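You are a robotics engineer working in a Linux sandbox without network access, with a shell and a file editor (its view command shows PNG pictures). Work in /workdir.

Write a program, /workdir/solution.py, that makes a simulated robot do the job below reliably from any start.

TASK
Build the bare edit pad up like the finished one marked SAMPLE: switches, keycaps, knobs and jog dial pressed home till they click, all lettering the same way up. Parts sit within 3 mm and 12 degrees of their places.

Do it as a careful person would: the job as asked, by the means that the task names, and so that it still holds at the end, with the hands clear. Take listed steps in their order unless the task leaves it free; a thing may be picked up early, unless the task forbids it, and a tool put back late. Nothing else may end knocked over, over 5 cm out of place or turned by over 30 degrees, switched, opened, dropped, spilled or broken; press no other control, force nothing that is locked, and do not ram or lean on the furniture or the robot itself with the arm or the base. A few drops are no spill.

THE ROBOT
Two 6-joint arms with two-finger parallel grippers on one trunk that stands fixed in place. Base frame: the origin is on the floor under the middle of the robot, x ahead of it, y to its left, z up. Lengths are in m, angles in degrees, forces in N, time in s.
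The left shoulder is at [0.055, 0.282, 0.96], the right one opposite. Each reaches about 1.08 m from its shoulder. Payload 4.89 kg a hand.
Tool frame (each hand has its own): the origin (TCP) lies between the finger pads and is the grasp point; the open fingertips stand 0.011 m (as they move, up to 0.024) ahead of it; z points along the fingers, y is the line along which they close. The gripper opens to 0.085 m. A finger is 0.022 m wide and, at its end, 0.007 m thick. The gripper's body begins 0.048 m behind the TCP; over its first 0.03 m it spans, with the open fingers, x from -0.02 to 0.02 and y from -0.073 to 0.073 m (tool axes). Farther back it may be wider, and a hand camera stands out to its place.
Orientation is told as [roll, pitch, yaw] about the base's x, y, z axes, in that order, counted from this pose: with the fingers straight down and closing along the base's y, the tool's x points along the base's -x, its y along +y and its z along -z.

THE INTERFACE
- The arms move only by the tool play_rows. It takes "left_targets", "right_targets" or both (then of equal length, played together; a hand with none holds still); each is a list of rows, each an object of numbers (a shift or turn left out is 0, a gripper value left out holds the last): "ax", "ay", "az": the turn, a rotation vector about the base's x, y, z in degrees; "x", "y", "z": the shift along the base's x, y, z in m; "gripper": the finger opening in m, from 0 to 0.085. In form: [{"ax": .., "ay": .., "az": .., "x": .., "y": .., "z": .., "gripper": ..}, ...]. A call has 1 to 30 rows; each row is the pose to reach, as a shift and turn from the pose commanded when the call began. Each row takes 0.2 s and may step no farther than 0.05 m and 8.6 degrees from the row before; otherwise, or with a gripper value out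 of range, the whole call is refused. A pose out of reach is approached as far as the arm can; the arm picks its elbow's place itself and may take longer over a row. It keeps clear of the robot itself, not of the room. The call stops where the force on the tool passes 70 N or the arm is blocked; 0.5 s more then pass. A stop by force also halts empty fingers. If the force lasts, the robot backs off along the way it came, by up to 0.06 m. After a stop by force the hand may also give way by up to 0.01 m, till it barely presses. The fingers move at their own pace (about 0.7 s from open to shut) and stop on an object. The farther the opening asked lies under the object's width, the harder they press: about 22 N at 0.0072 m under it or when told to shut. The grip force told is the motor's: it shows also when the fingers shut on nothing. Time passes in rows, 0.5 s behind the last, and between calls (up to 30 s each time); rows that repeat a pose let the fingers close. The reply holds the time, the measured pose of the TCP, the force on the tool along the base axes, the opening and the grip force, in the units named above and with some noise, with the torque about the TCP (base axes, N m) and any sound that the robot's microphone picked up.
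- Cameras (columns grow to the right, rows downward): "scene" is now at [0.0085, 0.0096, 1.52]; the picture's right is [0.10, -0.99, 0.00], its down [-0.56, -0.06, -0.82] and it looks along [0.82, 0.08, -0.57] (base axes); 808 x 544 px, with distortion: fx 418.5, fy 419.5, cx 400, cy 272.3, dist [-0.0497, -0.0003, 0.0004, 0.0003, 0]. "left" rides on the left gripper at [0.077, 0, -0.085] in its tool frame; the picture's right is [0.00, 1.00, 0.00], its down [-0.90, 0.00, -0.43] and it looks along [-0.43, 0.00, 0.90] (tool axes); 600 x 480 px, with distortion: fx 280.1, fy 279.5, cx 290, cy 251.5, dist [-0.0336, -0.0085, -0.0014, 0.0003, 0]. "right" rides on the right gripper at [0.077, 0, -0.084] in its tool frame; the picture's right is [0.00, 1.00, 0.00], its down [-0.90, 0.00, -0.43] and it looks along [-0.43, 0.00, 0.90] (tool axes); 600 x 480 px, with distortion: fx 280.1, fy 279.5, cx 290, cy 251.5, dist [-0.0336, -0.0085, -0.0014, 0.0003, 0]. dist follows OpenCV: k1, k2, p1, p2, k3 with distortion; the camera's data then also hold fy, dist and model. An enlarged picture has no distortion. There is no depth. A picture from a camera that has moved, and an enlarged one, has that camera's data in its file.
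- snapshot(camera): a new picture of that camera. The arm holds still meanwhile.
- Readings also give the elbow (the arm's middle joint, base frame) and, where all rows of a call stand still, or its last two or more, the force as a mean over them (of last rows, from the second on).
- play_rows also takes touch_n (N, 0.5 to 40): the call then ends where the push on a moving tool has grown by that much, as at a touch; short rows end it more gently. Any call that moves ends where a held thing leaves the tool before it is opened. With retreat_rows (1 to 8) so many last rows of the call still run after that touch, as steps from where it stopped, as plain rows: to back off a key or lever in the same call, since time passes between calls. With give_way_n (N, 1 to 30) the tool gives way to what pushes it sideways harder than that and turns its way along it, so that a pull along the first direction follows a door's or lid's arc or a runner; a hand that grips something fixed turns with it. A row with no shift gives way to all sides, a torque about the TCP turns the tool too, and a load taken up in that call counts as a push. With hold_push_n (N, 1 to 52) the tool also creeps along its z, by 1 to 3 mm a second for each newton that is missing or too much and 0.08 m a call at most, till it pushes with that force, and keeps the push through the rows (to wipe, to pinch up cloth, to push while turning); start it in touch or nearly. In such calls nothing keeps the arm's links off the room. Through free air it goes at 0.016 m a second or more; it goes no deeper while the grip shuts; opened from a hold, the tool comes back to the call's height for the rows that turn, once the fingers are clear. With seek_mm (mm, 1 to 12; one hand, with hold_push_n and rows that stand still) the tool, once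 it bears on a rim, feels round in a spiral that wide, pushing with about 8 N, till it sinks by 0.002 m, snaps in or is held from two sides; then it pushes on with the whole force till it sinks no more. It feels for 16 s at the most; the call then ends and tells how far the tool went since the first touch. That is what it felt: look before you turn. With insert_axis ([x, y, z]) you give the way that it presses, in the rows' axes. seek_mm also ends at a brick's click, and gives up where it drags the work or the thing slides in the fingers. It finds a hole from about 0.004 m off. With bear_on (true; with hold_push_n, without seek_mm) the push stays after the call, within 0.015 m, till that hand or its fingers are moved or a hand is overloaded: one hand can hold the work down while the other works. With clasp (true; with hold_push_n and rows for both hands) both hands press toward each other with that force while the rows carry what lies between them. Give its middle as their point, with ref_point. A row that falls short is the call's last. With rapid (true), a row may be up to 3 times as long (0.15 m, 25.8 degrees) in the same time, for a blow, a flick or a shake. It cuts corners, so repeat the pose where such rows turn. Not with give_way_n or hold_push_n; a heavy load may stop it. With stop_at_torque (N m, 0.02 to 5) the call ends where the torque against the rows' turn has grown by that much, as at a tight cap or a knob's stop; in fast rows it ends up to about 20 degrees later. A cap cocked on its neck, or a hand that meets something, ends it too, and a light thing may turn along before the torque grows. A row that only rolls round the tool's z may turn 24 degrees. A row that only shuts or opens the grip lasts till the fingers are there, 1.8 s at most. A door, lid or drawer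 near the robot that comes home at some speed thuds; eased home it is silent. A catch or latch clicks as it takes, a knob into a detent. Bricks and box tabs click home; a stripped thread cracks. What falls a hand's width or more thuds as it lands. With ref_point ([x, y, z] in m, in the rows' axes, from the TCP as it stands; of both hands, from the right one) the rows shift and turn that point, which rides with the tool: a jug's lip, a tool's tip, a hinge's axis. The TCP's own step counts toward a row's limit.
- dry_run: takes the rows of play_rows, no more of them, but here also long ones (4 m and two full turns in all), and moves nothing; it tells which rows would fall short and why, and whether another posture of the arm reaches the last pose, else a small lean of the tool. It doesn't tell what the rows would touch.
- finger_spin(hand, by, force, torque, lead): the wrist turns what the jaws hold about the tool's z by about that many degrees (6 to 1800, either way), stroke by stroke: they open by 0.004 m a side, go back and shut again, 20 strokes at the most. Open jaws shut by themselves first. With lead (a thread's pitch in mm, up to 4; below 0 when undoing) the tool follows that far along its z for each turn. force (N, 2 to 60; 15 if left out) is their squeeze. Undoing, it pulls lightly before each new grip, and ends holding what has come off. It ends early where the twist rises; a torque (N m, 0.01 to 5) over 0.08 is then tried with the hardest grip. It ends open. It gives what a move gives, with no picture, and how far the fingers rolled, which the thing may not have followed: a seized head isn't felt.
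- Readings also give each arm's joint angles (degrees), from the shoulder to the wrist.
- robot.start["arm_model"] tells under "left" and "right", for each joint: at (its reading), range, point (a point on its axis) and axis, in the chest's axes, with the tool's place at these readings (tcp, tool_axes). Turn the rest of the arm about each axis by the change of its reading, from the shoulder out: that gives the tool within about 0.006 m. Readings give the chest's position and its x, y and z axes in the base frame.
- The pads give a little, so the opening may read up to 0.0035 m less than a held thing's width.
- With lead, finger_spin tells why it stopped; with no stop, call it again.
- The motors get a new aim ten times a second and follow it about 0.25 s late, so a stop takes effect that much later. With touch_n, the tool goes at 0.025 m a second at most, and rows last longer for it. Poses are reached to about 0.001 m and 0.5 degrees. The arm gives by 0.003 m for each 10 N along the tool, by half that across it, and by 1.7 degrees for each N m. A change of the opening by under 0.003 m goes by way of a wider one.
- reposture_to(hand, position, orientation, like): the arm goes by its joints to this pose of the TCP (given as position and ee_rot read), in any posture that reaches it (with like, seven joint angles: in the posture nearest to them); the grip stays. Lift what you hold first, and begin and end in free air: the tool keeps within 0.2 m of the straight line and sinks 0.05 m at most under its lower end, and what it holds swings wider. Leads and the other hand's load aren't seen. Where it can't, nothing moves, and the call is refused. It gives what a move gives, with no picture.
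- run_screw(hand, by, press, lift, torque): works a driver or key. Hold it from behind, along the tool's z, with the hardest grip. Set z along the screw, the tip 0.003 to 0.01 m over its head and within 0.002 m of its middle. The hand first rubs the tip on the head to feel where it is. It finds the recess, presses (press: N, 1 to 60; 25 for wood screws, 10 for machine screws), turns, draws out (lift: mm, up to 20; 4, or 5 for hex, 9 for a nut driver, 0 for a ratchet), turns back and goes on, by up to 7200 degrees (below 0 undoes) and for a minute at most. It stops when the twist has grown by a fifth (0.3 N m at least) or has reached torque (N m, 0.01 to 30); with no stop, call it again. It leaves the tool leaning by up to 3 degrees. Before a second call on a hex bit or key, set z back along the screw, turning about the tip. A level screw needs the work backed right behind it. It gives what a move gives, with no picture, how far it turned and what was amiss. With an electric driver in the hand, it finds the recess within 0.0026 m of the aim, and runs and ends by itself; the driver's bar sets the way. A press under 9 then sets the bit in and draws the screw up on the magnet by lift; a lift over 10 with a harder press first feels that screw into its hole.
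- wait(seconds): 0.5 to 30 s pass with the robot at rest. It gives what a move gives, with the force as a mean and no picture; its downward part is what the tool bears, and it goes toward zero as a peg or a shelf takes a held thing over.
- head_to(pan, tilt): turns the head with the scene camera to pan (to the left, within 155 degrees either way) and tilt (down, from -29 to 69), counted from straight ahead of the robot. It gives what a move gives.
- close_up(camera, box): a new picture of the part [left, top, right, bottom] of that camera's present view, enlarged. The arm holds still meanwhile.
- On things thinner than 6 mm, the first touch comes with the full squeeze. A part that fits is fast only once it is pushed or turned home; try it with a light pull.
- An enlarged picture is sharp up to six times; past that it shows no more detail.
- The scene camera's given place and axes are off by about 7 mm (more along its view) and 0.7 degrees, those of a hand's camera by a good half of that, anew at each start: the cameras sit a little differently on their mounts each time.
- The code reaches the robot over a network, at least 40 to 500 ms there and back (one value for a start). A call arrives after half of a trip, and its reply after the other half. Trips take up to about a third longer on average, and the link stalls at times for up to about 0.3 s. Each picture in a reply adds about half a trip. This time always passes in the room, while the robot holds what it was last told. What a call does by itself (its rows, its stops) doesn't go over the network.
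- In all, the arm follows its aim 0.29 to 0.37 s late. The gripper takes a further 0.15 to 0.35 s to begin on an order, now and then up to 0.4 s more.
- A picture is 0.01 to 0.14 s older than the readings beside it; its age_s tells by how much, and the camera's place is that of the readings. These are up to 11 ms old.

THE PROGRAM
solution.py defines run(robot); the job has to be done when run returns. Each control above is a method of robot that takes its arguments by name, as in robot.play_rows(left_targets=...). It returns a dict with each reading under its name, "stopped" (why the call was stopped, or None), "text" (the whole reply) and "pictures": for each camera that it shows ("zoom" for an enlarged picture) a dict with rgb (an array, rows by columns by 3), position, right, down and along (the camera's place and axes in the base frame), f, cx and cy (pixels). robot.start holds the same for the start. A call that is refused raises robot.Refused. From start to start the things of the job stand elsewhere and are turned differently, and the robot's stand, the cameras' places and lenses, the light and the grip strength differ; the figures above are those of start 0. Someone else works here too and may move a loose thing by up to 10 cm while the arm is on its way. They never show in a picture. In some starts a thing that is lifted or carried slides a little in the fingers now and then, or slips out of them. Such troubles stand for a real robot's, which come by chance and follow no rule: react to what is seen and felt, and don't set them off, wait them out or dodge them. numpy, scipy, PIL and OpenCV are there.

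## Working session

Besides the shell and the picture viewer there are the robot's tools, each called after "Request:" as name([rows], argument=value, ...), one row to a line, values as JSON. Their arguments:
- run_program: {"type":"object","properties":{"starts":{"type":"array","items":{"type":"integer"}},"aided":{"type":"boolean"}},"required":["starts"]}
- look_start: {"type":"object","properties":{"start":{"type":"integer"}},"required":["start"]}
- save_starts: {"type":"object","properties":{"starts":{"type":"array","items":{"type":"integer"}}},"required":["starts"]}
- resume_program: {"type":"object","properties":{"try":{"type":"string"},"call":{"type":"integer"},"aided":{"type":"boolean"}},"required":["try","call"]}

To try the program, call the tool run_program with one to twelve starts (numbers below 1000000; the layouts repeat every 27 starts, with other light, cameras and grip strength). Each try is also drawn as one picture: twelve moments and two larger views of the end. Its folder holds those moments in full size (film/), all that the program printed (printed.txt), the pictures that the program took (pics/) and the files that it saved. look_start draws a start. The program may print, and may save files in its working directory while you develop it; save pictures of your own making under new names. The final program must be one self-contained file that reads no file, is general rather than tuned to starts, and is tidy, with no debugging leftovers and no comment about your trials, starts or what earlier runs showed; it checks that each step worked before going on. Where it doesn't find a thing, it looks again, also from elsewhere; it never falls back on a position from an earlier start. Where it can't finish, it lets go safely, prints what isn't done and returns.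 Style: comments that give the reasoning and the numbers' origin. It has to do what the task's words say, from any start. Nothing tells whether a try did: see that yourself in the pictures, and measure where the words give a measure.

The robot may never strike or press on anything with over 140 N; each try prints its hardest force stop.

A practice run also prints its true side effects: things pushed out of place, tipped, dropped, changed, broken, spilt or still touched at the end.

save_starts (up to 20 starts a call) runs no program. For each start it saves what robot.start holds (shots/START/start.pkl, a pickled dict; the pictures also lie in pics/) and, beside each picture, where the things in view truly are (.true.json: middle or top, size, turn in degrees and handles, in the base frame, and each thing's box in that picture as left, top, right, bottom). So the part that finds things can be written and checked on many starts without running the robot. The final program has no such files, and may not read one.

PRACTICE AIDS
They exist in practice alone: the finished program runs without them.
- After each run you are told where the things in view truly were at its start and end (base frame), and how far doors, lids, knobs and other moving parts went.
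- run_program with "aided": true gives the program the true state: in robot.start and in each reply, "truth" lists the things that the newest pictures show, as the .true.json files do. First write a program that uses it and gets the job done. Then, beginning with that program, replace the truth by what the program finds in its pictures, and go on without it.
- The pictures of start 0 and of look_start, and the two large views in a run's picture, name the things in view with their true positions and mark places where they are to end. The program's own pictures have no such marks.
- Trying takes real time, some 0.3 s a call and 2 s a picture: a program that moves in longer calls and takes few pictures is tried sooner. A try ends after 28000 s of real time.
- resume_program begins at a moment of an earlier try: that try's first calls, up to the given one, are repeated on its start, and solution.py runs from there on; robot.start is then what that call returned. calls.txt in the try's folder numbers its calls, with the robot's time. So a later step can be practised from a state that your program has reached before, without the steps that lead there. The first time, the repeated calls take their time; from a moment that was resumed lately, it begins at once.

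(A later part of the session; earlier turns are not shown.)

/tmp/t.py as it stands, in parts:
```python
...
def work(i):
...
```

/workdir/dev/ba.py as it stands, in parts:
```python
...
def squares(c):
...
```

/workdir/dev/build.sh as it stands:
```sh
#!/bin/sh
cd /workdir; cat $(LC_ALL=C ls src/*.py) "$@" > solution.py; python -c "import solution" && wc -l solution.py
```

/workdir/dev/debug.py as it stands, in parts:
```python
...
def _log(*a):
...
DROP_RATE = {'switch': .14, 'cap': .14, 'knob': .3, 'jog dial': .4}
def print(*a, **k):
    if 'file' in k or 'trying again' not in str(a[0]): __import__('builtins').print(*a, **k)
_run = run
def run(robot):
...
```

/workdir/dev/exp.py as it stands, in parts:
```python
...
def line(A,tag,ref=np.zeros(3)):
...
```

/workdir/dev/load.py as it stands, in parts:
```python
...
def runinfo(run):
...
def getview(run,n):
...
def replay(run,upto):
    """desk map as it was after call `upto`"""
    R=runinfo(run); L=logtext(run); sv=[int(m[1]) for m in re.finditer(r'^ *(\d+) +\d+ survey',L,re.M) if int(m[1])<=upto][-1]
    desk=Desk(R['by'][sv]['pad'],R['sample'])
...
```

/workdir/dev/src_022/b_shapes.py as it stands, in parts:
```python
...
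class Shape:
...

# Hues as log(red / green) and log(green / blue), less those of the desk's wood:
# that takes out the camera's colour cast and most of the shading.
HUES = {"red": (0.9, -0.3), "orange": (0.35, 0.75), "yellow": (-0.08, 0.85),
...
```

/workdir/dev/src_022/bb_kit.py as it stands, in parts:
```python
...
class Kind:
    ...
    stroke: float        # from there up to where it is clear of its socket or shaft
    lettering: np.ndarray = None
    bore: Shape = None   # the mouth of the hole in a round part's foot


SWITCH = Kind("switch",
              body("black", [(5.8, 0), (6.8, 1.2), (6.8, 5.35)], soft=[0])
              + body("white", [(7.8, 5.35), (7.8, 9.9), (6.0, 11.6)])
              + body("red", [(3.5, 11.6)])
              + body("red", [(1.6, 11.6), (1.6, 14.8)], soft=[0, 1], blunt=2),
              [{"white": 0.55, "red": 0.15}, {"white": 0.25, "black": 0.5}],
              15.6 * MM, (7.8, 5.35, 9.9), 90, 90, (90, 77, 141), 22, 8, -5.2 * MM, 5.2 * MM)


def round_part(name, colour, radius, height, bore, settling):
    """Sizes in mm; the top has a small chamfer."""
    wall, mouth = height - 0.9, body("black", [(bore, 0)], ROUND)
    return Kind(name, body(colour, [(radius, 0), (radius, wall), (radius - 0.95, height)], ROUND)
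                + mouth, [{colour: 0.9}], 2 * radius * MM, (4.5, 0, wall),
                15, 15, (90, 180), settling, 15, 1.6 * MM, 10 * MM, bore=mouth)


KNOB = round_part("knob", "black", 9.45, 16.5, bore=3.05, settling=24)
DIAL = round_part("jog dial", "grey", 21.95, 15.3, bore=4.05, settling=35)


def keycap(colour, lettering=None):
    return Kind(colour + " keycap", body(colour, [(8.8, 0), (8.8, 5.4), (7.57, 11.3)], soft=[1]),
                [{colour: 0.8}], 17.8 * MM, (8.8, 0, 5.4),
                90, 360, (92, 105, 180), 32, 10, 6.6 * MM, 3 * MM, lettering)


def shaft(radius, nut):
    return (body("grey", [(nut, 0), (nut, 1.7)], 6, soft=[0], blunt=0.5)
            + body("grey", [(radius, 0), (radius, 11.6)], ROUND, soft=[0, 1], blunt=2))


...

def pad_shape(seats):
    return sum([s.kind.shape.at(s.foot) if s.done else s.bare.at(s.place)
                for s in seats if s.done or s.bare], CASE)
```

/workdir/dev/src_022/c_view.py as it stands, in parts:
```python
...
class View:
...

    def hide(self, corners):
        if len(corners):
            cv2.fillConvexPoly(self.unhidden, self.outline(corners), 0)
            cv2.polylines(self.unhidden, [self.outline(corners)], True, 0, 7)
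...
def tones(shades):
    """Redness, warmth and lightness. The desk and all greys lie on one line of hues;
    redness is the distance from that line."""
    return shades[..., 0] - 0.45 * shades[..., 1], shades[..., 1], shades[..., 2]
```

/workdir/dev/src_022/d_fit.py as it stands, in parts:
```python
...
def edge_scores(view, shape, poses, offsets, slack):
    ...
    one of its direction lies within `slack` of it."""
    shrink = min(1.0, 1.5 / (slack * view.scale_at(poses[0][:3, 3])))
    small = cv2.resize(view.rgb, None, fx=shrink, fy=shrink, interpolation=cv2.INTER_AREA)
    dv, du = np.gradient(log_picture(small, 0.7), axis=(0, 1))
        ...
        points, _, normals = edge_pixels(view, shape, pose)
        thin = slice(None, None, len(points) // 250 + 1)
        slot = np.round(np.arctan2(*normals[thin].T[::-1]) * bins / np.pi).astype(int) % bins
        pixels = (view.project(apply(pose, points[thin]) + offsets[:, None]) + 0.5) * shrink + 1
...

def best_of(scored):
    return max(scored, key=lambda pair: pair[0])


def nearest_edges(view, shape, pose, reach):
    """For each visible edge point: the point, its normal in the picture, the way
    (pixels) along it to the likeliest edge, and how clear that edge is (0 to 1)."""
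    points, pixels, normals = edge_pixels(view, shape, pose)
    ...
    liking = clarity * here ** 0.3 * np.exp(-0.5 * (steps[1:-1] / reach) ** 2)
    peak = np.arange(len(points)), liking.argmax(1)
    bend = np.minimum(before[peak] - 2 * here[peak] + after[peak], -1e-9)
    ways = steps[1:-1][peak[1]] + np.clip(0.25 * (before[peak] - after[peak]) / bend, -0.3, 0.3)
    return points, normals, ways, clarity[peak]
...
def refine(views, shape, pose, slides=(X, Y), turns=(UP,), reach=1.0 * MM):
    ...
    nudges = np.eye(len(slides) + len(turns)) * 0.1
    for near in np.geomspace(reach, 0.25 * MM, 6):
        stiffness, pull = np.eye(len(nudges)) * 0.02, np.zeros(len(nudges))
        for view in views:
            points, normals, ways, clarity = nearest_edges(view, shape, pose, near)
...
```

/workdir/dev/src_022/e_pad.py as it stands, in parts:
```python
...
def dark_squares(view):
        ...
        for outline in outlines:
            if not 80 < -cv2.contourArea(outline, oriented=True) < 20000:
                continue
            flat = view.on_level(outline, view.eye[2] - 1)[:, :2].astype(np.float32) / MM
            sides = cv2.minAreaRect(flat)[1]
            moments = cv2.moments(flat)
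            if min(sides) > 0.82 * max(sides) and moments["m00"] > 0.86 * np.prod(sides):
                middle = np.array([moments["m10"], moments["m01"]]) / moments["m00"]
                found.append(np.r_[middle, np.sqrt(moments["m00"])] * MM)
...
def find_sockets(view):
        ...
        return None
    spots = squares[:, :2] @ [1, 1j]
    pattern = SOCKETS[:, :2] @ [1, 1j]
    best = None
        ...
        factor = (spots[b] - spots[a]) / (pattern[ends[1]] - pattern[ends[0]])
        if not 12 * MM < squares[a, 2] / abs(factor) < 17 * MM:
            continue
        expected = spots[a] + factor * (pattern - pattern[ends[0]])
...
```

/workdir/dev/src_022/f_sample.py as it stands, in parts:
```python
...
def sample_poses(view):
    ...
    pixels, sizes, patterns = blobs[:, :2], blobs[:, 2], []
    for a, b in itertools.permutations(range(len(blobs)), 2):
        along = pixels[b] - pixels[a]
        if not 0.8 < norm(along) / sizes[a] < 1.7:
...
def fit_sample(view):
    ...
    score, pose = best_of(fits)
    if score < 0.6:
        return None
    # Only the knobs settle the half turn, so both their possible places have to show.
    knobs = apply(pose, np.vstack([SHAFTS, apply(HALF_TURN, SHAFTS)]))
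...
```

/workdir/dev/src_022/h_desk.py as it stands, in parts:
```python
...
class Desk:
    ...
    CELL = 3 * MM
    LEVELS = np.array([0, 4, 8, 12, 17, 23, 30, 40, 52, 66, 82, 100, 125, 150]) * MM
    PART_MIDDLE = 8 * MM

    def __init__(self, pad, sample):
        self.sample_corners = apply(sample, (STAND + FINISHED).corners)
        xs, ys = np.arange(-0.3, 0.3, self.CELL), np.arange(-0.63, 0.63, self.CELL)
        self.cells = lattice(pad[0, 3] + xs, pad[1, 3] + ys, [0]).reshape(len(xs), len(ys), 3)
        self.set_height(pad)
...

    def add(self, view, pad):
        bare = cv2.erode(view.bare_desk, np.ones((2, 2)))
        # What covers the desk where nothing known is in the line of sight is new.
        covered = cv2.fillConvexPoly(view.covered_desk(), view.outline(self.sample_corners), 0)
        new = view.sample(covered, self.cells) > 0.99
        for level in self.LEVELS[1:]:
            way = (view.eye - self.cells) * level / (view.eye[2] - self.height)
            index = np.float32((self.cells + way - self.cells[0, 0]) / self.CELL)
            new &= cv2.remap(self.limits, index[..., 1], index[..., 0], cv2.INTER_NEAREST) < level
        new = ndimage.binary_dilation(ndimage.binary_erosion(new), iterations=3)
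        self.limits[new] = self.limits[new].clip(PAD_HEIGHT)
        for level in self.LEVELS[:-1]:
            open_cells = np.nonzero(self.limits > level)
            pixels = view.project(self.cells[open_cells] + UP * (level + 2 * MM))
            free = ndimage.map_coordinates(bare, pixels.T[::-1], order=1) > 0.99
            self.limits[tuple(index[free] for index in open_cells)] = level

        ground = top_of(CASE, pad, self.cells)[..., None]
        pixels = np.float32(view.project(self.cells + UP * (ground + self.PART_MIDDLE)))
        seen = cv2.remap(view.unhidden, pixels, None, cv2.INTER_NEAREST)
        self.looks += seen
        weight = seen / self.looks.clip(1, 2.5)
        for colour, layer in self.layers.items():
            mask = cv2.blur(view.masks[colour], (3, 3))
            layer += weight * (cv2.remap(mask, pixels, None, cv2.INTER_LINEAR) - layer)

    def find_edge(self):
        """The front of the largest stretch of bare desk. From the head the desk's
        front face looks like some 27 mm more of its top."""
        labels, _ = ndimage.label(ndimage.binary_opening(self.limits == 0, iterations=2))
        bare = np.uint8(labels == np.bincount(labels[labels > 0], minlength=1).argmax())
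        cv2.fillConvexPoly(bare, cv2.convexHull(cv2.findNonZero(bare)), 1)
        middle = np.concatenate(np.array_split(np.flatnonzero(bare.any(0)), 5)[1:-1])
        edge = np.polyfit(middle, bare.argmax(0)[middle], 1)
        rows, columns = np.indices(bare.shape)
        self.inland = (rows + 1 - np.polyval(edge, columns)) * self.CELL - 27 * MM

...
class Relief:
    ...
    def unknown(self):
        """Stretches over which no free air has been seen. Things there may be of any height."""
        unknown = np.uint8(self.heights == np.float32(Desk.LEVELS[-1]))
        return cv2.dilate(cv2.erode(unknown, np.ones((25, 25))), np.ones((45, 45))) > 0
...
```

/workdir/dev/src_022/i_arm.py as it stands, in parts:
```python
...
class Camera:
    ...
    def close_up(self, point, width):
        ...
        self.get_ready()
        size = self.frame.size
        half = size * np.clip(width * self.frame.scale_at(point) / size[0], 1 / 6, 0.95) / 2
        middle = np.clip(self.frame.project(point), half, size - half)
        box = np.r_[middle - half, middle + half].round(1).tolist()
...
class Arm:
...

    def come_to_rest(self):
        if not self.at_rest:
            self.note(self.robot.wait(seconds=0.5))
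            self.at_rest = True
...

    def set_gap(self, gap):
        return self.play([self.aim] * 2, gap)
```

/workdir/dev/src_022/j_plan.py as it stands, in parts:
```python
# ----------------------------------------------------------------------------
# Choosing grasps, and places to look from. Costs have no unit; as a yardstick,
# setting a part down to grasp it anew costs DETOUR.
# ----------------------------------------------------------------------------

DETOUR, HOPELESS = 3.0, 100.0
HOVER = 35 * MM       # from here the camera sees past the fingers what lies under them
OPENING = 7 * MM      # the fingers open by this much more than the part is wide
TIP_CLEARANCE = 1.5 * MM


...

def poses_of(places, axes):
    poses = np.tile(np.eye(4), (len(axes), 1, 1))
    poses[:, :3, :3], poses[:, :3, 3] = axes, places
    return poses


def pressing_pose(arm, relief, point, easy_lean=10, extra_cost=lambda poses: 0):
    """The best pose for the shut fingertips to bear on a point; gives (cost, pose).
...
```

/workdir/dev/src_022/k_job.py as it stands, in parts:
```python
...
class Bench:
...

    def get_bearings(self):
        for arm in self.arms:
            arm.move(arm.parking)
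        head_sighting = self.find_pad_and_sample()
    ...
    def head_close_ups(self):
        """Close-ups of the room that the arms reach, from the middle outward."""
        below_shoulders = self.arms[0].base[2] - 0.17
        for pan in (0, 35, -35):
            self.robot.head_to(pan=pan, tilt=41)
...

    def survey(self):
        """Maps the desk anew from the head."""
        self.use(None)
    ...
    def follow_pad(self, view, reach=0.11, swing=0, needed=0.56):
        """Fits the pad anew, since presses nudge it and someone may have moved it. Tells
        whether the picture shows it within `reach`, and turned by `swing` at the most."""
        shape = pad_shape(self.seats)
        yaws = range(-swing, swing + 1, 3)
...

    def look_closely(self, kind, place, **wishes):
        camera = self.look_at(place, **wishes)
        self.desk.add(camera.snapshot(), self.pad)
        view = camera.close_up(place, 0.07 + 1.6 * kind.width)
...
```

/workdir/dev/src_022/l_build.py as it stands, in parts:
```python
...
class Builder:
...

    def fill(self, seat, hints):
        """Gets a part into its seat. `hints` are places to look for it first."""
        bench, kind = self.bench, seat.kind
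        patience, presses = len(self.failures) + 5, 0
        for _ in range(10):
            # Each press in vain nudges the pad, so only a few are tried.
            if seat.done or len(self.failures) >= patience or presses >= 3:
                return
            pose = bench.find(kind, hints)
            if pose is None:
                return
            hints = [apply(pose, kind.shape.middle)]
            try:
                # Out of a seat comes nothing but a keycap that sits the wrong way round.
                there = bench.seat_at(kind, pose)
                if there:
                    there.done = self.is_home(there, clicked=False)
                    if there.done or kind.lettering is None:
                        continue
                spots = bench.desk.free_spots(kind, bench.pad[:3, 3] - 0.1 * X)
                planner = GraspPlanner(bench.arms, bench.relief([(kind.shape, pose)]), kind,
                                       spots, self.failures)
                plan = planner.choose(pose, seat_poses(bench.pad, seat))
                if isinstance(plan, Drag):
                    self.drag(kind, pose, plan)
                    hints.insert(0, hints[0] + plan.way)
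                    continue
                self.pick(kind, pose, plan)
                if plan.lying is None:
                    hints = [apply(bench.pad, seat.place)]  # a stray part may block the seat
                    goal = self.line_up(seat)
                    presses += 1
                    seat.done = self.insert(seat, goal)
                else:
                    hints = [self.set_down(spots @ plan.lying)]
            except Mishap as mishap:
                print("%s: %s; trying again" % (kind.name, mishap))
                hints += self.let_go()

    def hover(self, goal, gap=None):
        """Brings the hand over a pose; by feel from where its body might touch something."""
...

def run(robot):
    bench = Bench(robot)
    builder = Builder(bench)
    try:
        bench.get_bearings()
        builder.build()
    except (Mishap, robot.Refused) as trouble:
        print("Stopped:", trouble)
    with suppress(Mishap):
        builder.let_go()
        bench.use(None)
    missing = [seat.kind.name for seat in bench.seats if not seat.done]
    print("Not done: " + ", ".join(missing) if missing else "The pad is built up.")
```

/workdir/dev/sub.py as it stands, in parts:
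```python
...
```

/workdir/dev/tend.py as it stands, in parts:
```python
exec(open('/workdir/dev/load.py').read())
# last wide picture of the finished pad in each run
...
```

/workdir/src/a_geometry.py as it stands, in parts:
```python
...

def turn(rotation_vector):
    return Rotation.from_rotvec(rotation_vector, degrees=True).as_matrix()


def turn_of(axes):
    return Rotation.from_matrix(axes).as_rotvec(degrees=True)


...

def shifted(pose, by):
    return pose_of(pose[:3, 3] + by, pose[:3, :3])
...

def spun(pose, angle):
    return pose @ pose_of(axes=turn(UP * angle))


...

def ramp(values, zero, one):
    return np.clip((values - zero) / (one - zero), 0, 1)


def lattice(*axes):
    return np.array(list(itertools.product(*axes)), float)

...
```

```bash
cd /workdir && cat > /tmp/t2.py <<'EOF'
exec(open('/workdir/dev/sub.py').read())
f='a_geometry.py'
sub(f,'''def turn(rotation_vector):
''','''def turn(rotation_vector):
    """The axes, as a matrix, after a turn."""
''')
sub(f,'''def turn_of(axes):
''','''def turn_of(axes):
    """The rotation vector that leads to these axes."""
''')
sub(f,'''def shifted(pose, by):''','''def poses_of(places, axes):
    poses = np.tile(np.eye(4), (len(axes), 1, 1))
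    poses[:, :3, :3], poses[:, :3, 3] = axes, places
    return poses


def shifted(pose, by):''')
between('j_plan.py','def poses_of(','def pressing_pose','')
sub(f,'''def spun(pose, angle):
''','''def spun(pose, angle):
    """The pose, turned about its own z."""
''')
sub(f,'''def ramp(values, zero, one):
''','''def ramp(values, zero, one):
    """A soft threshold: 0 up to `zero`, 1 from `one` on."""
''')
sub(f,'''def lattice(*axes):
''','''def best_of(scored):
    return max(scored, key=lambda entry: entry[0])


def lattice(*axes):
    """All combinations of the values, one in each row."""
''')
between('d_fit.py','def best_of(','def nearest_edges','')

f='b_shapes.py'
sub(f,'''# Hues as log(red / green) and log(green / blue), less those of the desk's wood:
# that takes out the camera's colour cast and most of the shading.''','''# The plastics' hues, measured as log(red / green) and log(green / blue), less those of
# the desk's wood: that takes out the camera's colour cast and most of the shading.''')

f='bb_kit.py'
between(f,'SWITCH = Kind(','KNOB = round_part','''SWITCH = Kind("switch",
              body("black", [(5.8, 0), (6.8, 1.2), (6.8, 5.35)], soft=[0])      # base
              + body("white", [(7.8, 5.35), (7.8, 9.9), (6.0, 11.6)])           # housing
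              + body("red", [(3.5, 11.6)])                                      # slider
              + body("red", [(1.6, 11.6), (1.6, 14.8)], soft=[0, 1], blunt=2),  # stem
              looks=[{"white": 0.55, "red": 0.15}, {"white": 0.25, "black": 0.5}],
              width=15.6 * MM, flank=(7.8, 5.35, 9.9), grip_step=90, symmetry=90,
              tipped=(90, 77, 141), settling=22, easy_lean=8, home=-5.2 * MM, stroke=5.2 * MM)


def round_part(name, colour, radius, height, bore, settling):
    """Sizes in mm; the top has a small chamfer."""
    wall, mouth = height - 0.9, body("black", [(bore, 0)], ROUND)
    shape = body(colour, [(radius, 0), (radius, wall), (radius - 0.95, height)], ROUND) + mouth
    return Kind(name, shape, looks=[{colour: 0.9}], width=2 * radius * MM, flank=(4.5, 0, wall),
                grip_step=15, symmetry=15, tipped=(90, 180), settling=settling, easy_lean=15,
                home=1.6 * MM, stroke=10 * MM, bore=mouth)


''')
between(f,'def keycap(','def shaft(','''def keycap(colour, lettering=None):
    shape = body(colour, [(8.8, 0), (8.8, 5.4), (7.57, 11.3)], soft=[1])
    return Kind(colour + " keycap", shape, looks=[{colour: 0.8}], width=17.8 * MM,
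                flank=(8.8, 0, 5.4), grip_step=90, symmetry=360, tipped=(92, 105, 180),
                settling=32, easy_lean=10, home=6.6 * MM, stroke=3 * MM, lettering=lettering)


''')
sub(f,'''    lettering: np.ndarray = None
    bore: Shape = None   # the mouth of the hole in a round part's foot
''','''    lettering: np.ndarray = None  # a keycap's top, as the sample shows it
    bore: Shape = None            # the mouth of the hole in a round part's foot
''')
sub(f,'''def pad_shape(seats):
''','''def pad_shape(seats):
    """The pad as far as it is built up."""
''')

f='c_view.py'
sub(f,'''    """Redness, warmth and lightness. The desk and all greys lie on one line of hues;
    redness is the distance from that line."""''','''    """Redness, warmth and lightness. The desk and all greys lie on one line of hues;
    redness is the distance from that line. The limits set on them follow from these
    measures, taken from the wood's own: its grain varies by 0.07 in redness and 0.2 in
    warmth, shadows on it are up to 0.3 warmer, and greys are 0.4 cooler."""''')
sub(f,'''    def hide(self, corners):
''','''    def hide(self, corners):
        """Leaves out what lies behind a body, with a rim of 3 pixels for blur."""
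''')

f='d_fit.py'
sub(f,'''    shrink = min(1.0, 1.5 / (slack * view.scale_at(poses[0][:3, 3])))
''','''    shrink = min(1.0, 1.5 / (slack * view.scale_at(poses[0][:3, 3])))  # to a slack of 1.5 pixels
''')
sub(f,'''        thin = slice(None, None, len(points) // 250 + 1)
''','''        thin = slice(None, None, len(points) // 250 + 1)  # more points only cost time
''')
sub(f,'''    peak = np.arange(len(points)), liking.argmax(1)
''','''    peak = np.arange(len(points)), liking.argmax(1)
    # A parabola through the peak places the edge between two steps.
''')
sub(f,'''    for near in np.geomspace(reach, 0.25 * MM, 6):
''','''    for near in np.geomspace(reach, 0.25 * MM, 6):
        # One damped Gauss-Newton step, in which far and faint edges count for less.
''')

f='e_pad.py'
sub(f,'''            if not 80 < -cv2.contourArea(outline, oriented=True) < 20000:
''','''            if not 80 < -cv2.contourArea(outline, oriented=True) < 20000:  # 9 to 140 pixels wide
''')
sub(f,'''            moments = cv2.moments(flat)
''','''            moments = cv2.moments(flat)
            # A disc fills 0.79 of its box; a square with blurred corners, over 0.9.
''')
sub(f,'''    spots = squares[:, :2] @ [1, 1j]
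''','''    spots = squares[:, :2] @ [1, 1j]  # as complex numbers, one factor turns and scales them
''')
sub(f,'''        if not 12 * MM < squares[a, 2] / abs(factor) < 17 * MM:
''','''        if not 12 * MM < squares[a, 2] / abs(factor) < 17 * MM:  # a socket is 15 mm wide
''')

f='f_sample.py'
sub(f,'''    for a, b in itertools.permutations(range(len(blobs)), 2):
''','''    # Seen square on, keycaps are 1.3 widths apart in a row, and the rows 1.7 times as far.
    for a, b in itertools.permutations(range(len(blobs)), 2):
''')
sub(f,'''    if score < 0.6:
        return None
''','''    if score < 0.6:  # a wrong pose matches little more than the keycaps' edges
        return None
''')

f='h_desk.py'
sub(f,'''    LEVELS = np.array([0, 4, 8, 12, 17, 23, 30, 40, 52, 66, 82, 100, 125, 150]) * MM
    PART_MIDDLE = 8 * MM
''','''    # The heights that are told apart; finely near the desk, where the fingers work.
    LEVELS = np.array([0, 4, 8, 12, 17, 23, 30, 40, 52, 66, 82, 100, 125, 150]) * MM
    PART_MIDDLE = 8 * MM  # about half the height of any part
''')
sub(f,'''        xs, ys = np.arange(-0.3, 0.3, self.CELL), np.arange(-0.63, 0.63, self.CELL)
''','''        # To either side, the map goes as far as the hands can reach on the desk.
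        xs, ys = np.arange(-0.3, 0.3, self.CELL), np.arange(-0.63, 0.63, self.CELL)
''')
between(f,'    def add(self, view, pad):','    def find_edge','''    def add(self, view, pad):
        self.note_newcomers(view)
        self.note_free_air(view)
        self.note_colours(view, pad)

    def note_newcomers(self, view):
        """What covers the desk where nothing known is in the line of sight has been moved
        or dropped there. It is taken to be as high as the pad, till free air shows."""
        covered = cv2.fillConvexPoly(view.covered_desk(), view.outline(self.sample_corners), 0)
        new = view.sample(covered, self.cells) > 0.99
        for level in self.LEVELS[1:]:
            way = (view.eye - self.cells) * level / (view.eye[2] - self.height)
            index = np.float32((self.cells + way - self.cells[0, 0]) / self.CELL)
            new &= cv2.remap(self.limits, index[..., 1], index[..., 0], cv2.INTER_NEAREST) < level
        new = ndimage.binary_dilation(ndimage.binary_erosion(new), iterations=3)
        self.limits[new] = self.limits[new].clip(PAD_HEIGHT)

    def note_free_air(self, view):
        bare = cv2.erode(view.bare_desk, np.ones((2, 2)))
        for level in self.LEVELS[:-1]:
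            open_cells = np.nonzero(self.limits > level)
            pixels = view.project(self.cells[open_cells] + UP * (level + 2 * MM))
            free = ndimage.map_coordinates(bare, pixels.T[::-1], order=1) > 0.99
            self.limits[tuple(index[free] for index in open_cells)] = level

    def note_colours(self, view, pad):
        ground = top_of(CASE, pad, self.cells)[..., None]
        pixels = np.float32(view.project(self.cells + UP * (ground + self.PART_MIDDLE)))
        seen = cv2.remap(view.unhidden, pixels, None, cv2.INTER_NEAREST)
        self.looks += seen
        weight = seen / self.looks.clip(1, 2.5)  # so that two or three pictures outweigh the past
        for colour, layer in self.layers.items():
            mask = cv2.blur(view.masks[colour], (3, 3))
            layer += weight * (cv2.remap(mask, pixels, None, cv2.INTER_LINEAR) - layer)

''')
sub(f,'''        """Stretches over which no free air has been seen. Things there may be of any height."""
''','''        """Stretches of 25 mm or more over which no free air has been seen, with a rim of
        10 mm. Things there may be of any height."""
''')

f='i_arm.py'
sub(f,'''        size = self.frame.size
''','''        size = self.frame.size
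        # Enlarging it more than six times would show no more detail.
''')
sub(f,'''    def come_to_rest(self):
''','''    def come_to_rest(self):
        """The arm follows up to 0.37 s late, and a picture may be 0.14 s old."""
''')
sub(f,'''    def set_gap(self, gap):
''','''    def set_gap(self, gap):
        """Rows that only move the fingers last till these are there."""
''')

f='j_plan.py'
sub(f,'''# Choosing grasps, and places to look from. Costs have no unit; as a yardstick,
# setting a part down to grasp it anew costs DETOUR.
''','''# Choosing grasps, and places to look from. Costs have no unit; as a yardstick,
# setting a part down to grasp it anew costs DETOUR. So a slight drawback is
# weighted at under 1, and what would likely spoil the grasp at over 3.
''')
sub(f,'''TIP_CLEARANCE = 1.5 * MM
''','''TIP_CLEARANCE = 1.5 * MM  # over the ground; poses are reached to about 1 mm
''')
sub(f,'''HOVER = 35 * MM       # from''','''HOVER = 35 * MM           # from''')
sub(f,'''OPENING = 7 * MM      # the''','''OPENING = 7 * MM          # the''')

f='k_job.py'
sub(f,'''    def get_bearings(self):
''','''    def get_bearings(self):
        """Finds pad and sample, calibrates the three cameras and maps the desk."""
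''')
sub(f,'''        below_shoulders = self.arms[0].base[2] - 0.17
''','''        below_shoulders = self.arms[0].base[2] - 0.17  # a usual desk's height; only for aiming
''')
sub(f,'''    def survey(self):
        """Maps the desk anew from the head."""''','''    def survey(self):
        """Maps the desk anew from the head, in four close-ups that overlap."""''')
sub(f,'''        whether the picture shows it within `reach`, and turned by `swing` at the most."""''','''        whether the picture shows it within `reach`, and turned by `swing` at the most.
        A wrong place finds under half of the pad's edges, hence the share `needed`."""''')
sub(f,'''    def look_closely(self, kind, place, **wishes):
''','''    def look_closely(self, kind, place, **wishes):
        """A close-up of a place, in which the fitted parts of this kind are left out."""
''')

f='l_build.py'
between(f,'    def fill(self, seat, hints):','    def hover(self','''    def fill(self, seat, hints):
        """Gets a part into its seat. `hints` are places to look for it first. It leaves the
        seat for the next round after five failed grasps, or three presses in vain, each of
        which nudges the pad."""
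        bench, kind = self.bench, seat.kind
        patience, presses = len(self.failures) + 5, 0
        for _ in range(10):
            if seat.done or len(self.failures) >= patience or presses >= 3:
                return
            try:
                pose = bench.find(kind, hints)
                if pose is None:
                    return
                hints = [apply(pose, kind.shape.middle)]
                # Out of a seat comes nothing but a keycap that sits the wrong way round.
                there = bench.seat_at(kind, pose)
                if there:
                    there.done = self.is_home(there, clicked=False)
                    if there.done or kind.lettering is None:
                        continue
                spots = bench.desk.free_spots(kind, bench.pad[:3, 3] - 0.1 * X)
                planner = GraspPlanner(bench.arms, bench.relief([(kind.shape, pose)]), kind,
                                       spots, self.failures)
                plan = planner.choose(pose, seat_poses(bench.pad, seat))
                if isinstance(plan, Drag):
                    self.drag(kind, pose, plan)
                    hints.insert(0, hints[0] + plan.way)
                    continue
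                self.pick(kind, pose, plan)
                if plan.lying is None:
                    hints = [apply(bench.pad, seat.place)]  # a stray part may block the seat
                    goal = self.line_up(seat)
                    presses += 1
                    seat.done = self.insert(seat, goal)
                else:
                    hints = [self.set_down(spots @ plan.lying)]
            except Mishap as mishap:
                print("%s: %s; trying again" % (kind.name, mishap))
                hints += self.let_go()

''')
between(f,'def run(robot):',None,'''def run(robot):
    bench = Bench(robot)
    builder = Builder(bench)
    try:
        bench.get_bearings()
        builder.build()
    except Exception as trouble:  # whatever it was, the hand still has to let go and get clear
        print("Stopped: %r" % trouble)
    with suppress(Mishap):
        builder.let_go()
        bench.use(None)
    missing = [seat.kind.name for seat in bench.seats if not seat.done]
    print("Not done: " + ", ".join(missing) if missing else "The pad is built up.")
''')
EOF
python /tmp/t2.py && dev/build.sh && awk 'length>100 {print FILENAME": "FNR": "length}' src/*.py; cat > dev/lint.py <<'EOF'
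import ast,collections,re
s=open('/workdir/solution.py').read(); t=ast.parse(s)
names=collections.Counter(re.findall(r'[A-Za-z_]\w*',re.sub(r'""".*?"""|#[^\n]*','',s,flags=re.S)))
print('once:',[n.name for n in ast.walk(t) if isinstance(n,(ast.FunctionDef,ast.ClassDef)) and names[n.name]==1])
print('once:',[n.id for n in ast.walk(t) if isinstance(n,ast.Name) and isinstance(n.ctx,ast.Store) and names[n.id]==1])
print('once attr:',[n.attr for n in ast.walk(t) if isinstance(n,ast.Attribute) and isinstance(n.ctx,ast.Store) and names[n.attr]==1])
print('imports:',[a.name for n in ast.walk(t) if isinstance(n,(ast.Import,ast.ImportFrom)) for a in n.names if names[a.asname or a.name]==1])
for f in ast.walk(t):
    if isinstance(f,ast.FunctionDef):
        used={n.id for n in ast.walk(f) if isinstance(n,ast.Name) and isinstance(n.ctx,ast.Load)}
        st={n.id for n in ast.walk(f) if isinstance(n,ast.Name) and isinstance(n.ctx,ast.Store)}|{a.arg for a in f.args.args}
        u=st-used-{'_','self'}
        if u: print(f.name,u)
print('triple blanks',[s[:m.start()].count('\n') for m in re.finditer(r'\n\n\n\n',s)],'trailing ws',len(re.findall(r' \n',s)),repr(s[-20:]))
EOF
python dev/lint.py
```

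```text
2236 solution.py
once: ['run', '__add__']
once: []
once attr: []
imports: []
triple blanks [] trailing ws 0 ' pad is built up.")\n'
```

```bash
cd /workdir && export OMP_NUM_THREADS=1 && cat > /tmp/v.py <<'EOF'
exec(open('/workdir/dev/load.py').read())
def one(run):
    R=runinfo(run); out=[]; wrong=[]; right=[]
    last=[v['n'] for v in R['views'] if v['name']!='scene' and np.any(v['dist'])]
    sv=[int(m[1]) for m in re.finditer(r'^ *(\d+) +\d+ survey',logtext(run),re.M)][-1]
    for _,desk in replay(run,sv): pass
    free=ndimage.binary_erosion((desk.limits==0)&(desk.inland>0.01),iterations=12)
    for n in last[8::12]:
        v=getview(run,n); px=v.project(desk.cells[free]); c,r=px[v.shows(px)].astype(int).T
        out.append(np.array(tones(v.shades[r,c]-v.wood)).T)
        sh=pad_shape(seats_at(run,v))
        if v.shows(v.project(v.i['pad'][None,:3,3])).all():
            right.append(agreement(v,sh,refine([v],sh,v.i['pad'],reach=1.5*MM)))
            for d in (X*.023,-X*.023,Y*.04,X*.06+Y*.03):
                wrong.append(agreement(v,sh,refine([v],sh,v.i['pad']@pose_of(d),reach=1.5*MM)))
    return np.vstack(out),wrong,right
r=pmap(one,['022_start%d'%i for i in range(121,133)])
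t=np.vstack([a[0] for a in r]); lit=t[t[:,2]>-.25]; sh=t[(t[:,2]<-.4)&(t[:,2]>-1)]
print(len(lit),np.percentile(lit,[1,5,50,95,99],axis=0).T); print(len(sh),np.percentile(sh,[1,5,50,95,99],axis=0).T)
print(np.percentile(sum([a[1] for a in r],[]),[50,90,99,100]),np.percentile(sum([a[2] for a in r],[]),[0,5,50]))
EOF
python /tmp/v.py
```

```text
48145 [[-0.08 -0.03 -0.01  0.02  0.03]
 [-0.15 -0.06  0.02  0.09  0.11]
 [-0.23 -0.17  0.11  0.4   0.46]]
3790 [[-0.04  0.    0.03  0.05  1.12]
 [-0.41 -0.16  0.07  0.14  0.17]
 [-0.91 -0.75 -0.52 -0.41 -0.4 ]]
[0.44 0.59 0.65 0.69] [0.48 0.63 0.73]
```

```bash
cd /workdir && cat > /tmp/t3.py <<'EOF'
exec(open('/workdir/dev/sub.py').read())
sub('c_view.py','''    redness is the distance from that line. The limits set on them follow from these
    measures, taken from the wood's own: its grain varies by 0.07 in redness and 0.2 in
    warmth, shadows on it are up to 0.3 warmer, and greys are 0.4 cooler."""''','''    redness is the distance from that line. The limits set on them follow from how the wood
    varies: by up to 0.07 in redness and 0.2 in warmth, while shadows darken it by up to
    0.75. Greys are 0.4 less warm than the wood."""''')
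sub('k_job.py','''        A wrong place finds under half of the pad's edges, hence the share `needed`."""''','''        Some 0.7 of its edges show at the right place, mostly under 0.5 at a wrong one."""''')
sub('e_pad.py','''# A disc fills 0.79 of its box; a square with blurred corners, over 0.9.''','''# A disc fills 0.79 of its box; a square, all but its blurred corners.''')
EOF
python /tmp/t3.py && dev/build.sh && python dev/lint.py && awk 'length>100 {print FILENAME": "FNR": "length}' src/*.py; dev/build.sh dev/debug.py && export OMP_NUM_THREADS=1 && (python dev/mock.py 5 0.1 2>&1 | tail -4)
```

```text
2236 solution.py
once: ['run', '__add__']
once: []
once attr: []
imports: []
triple blanks [] trailing ws 0 ' pad is built up.")\n'
2337 solution.py
The pad is built up.
mock 5 seated 19 cap yaws [0, 0, 0, 0, 0, 0, 0, 0] clock 821
```

```bash
cd /workdir && python - <<'EOF'
exec(open('/workdir/dev/sub.py').read())
sub('dev/debug.py','''def print(*a, **k):
''','''def print(*a, **k):
    if str(a[0]).startswith('Stopped'): _log(traceback.format_exc())
''')
EOF
dev/build.sh dev/debug.py; cp -r src dev/src_023
```

```text
2338 solution.py
```

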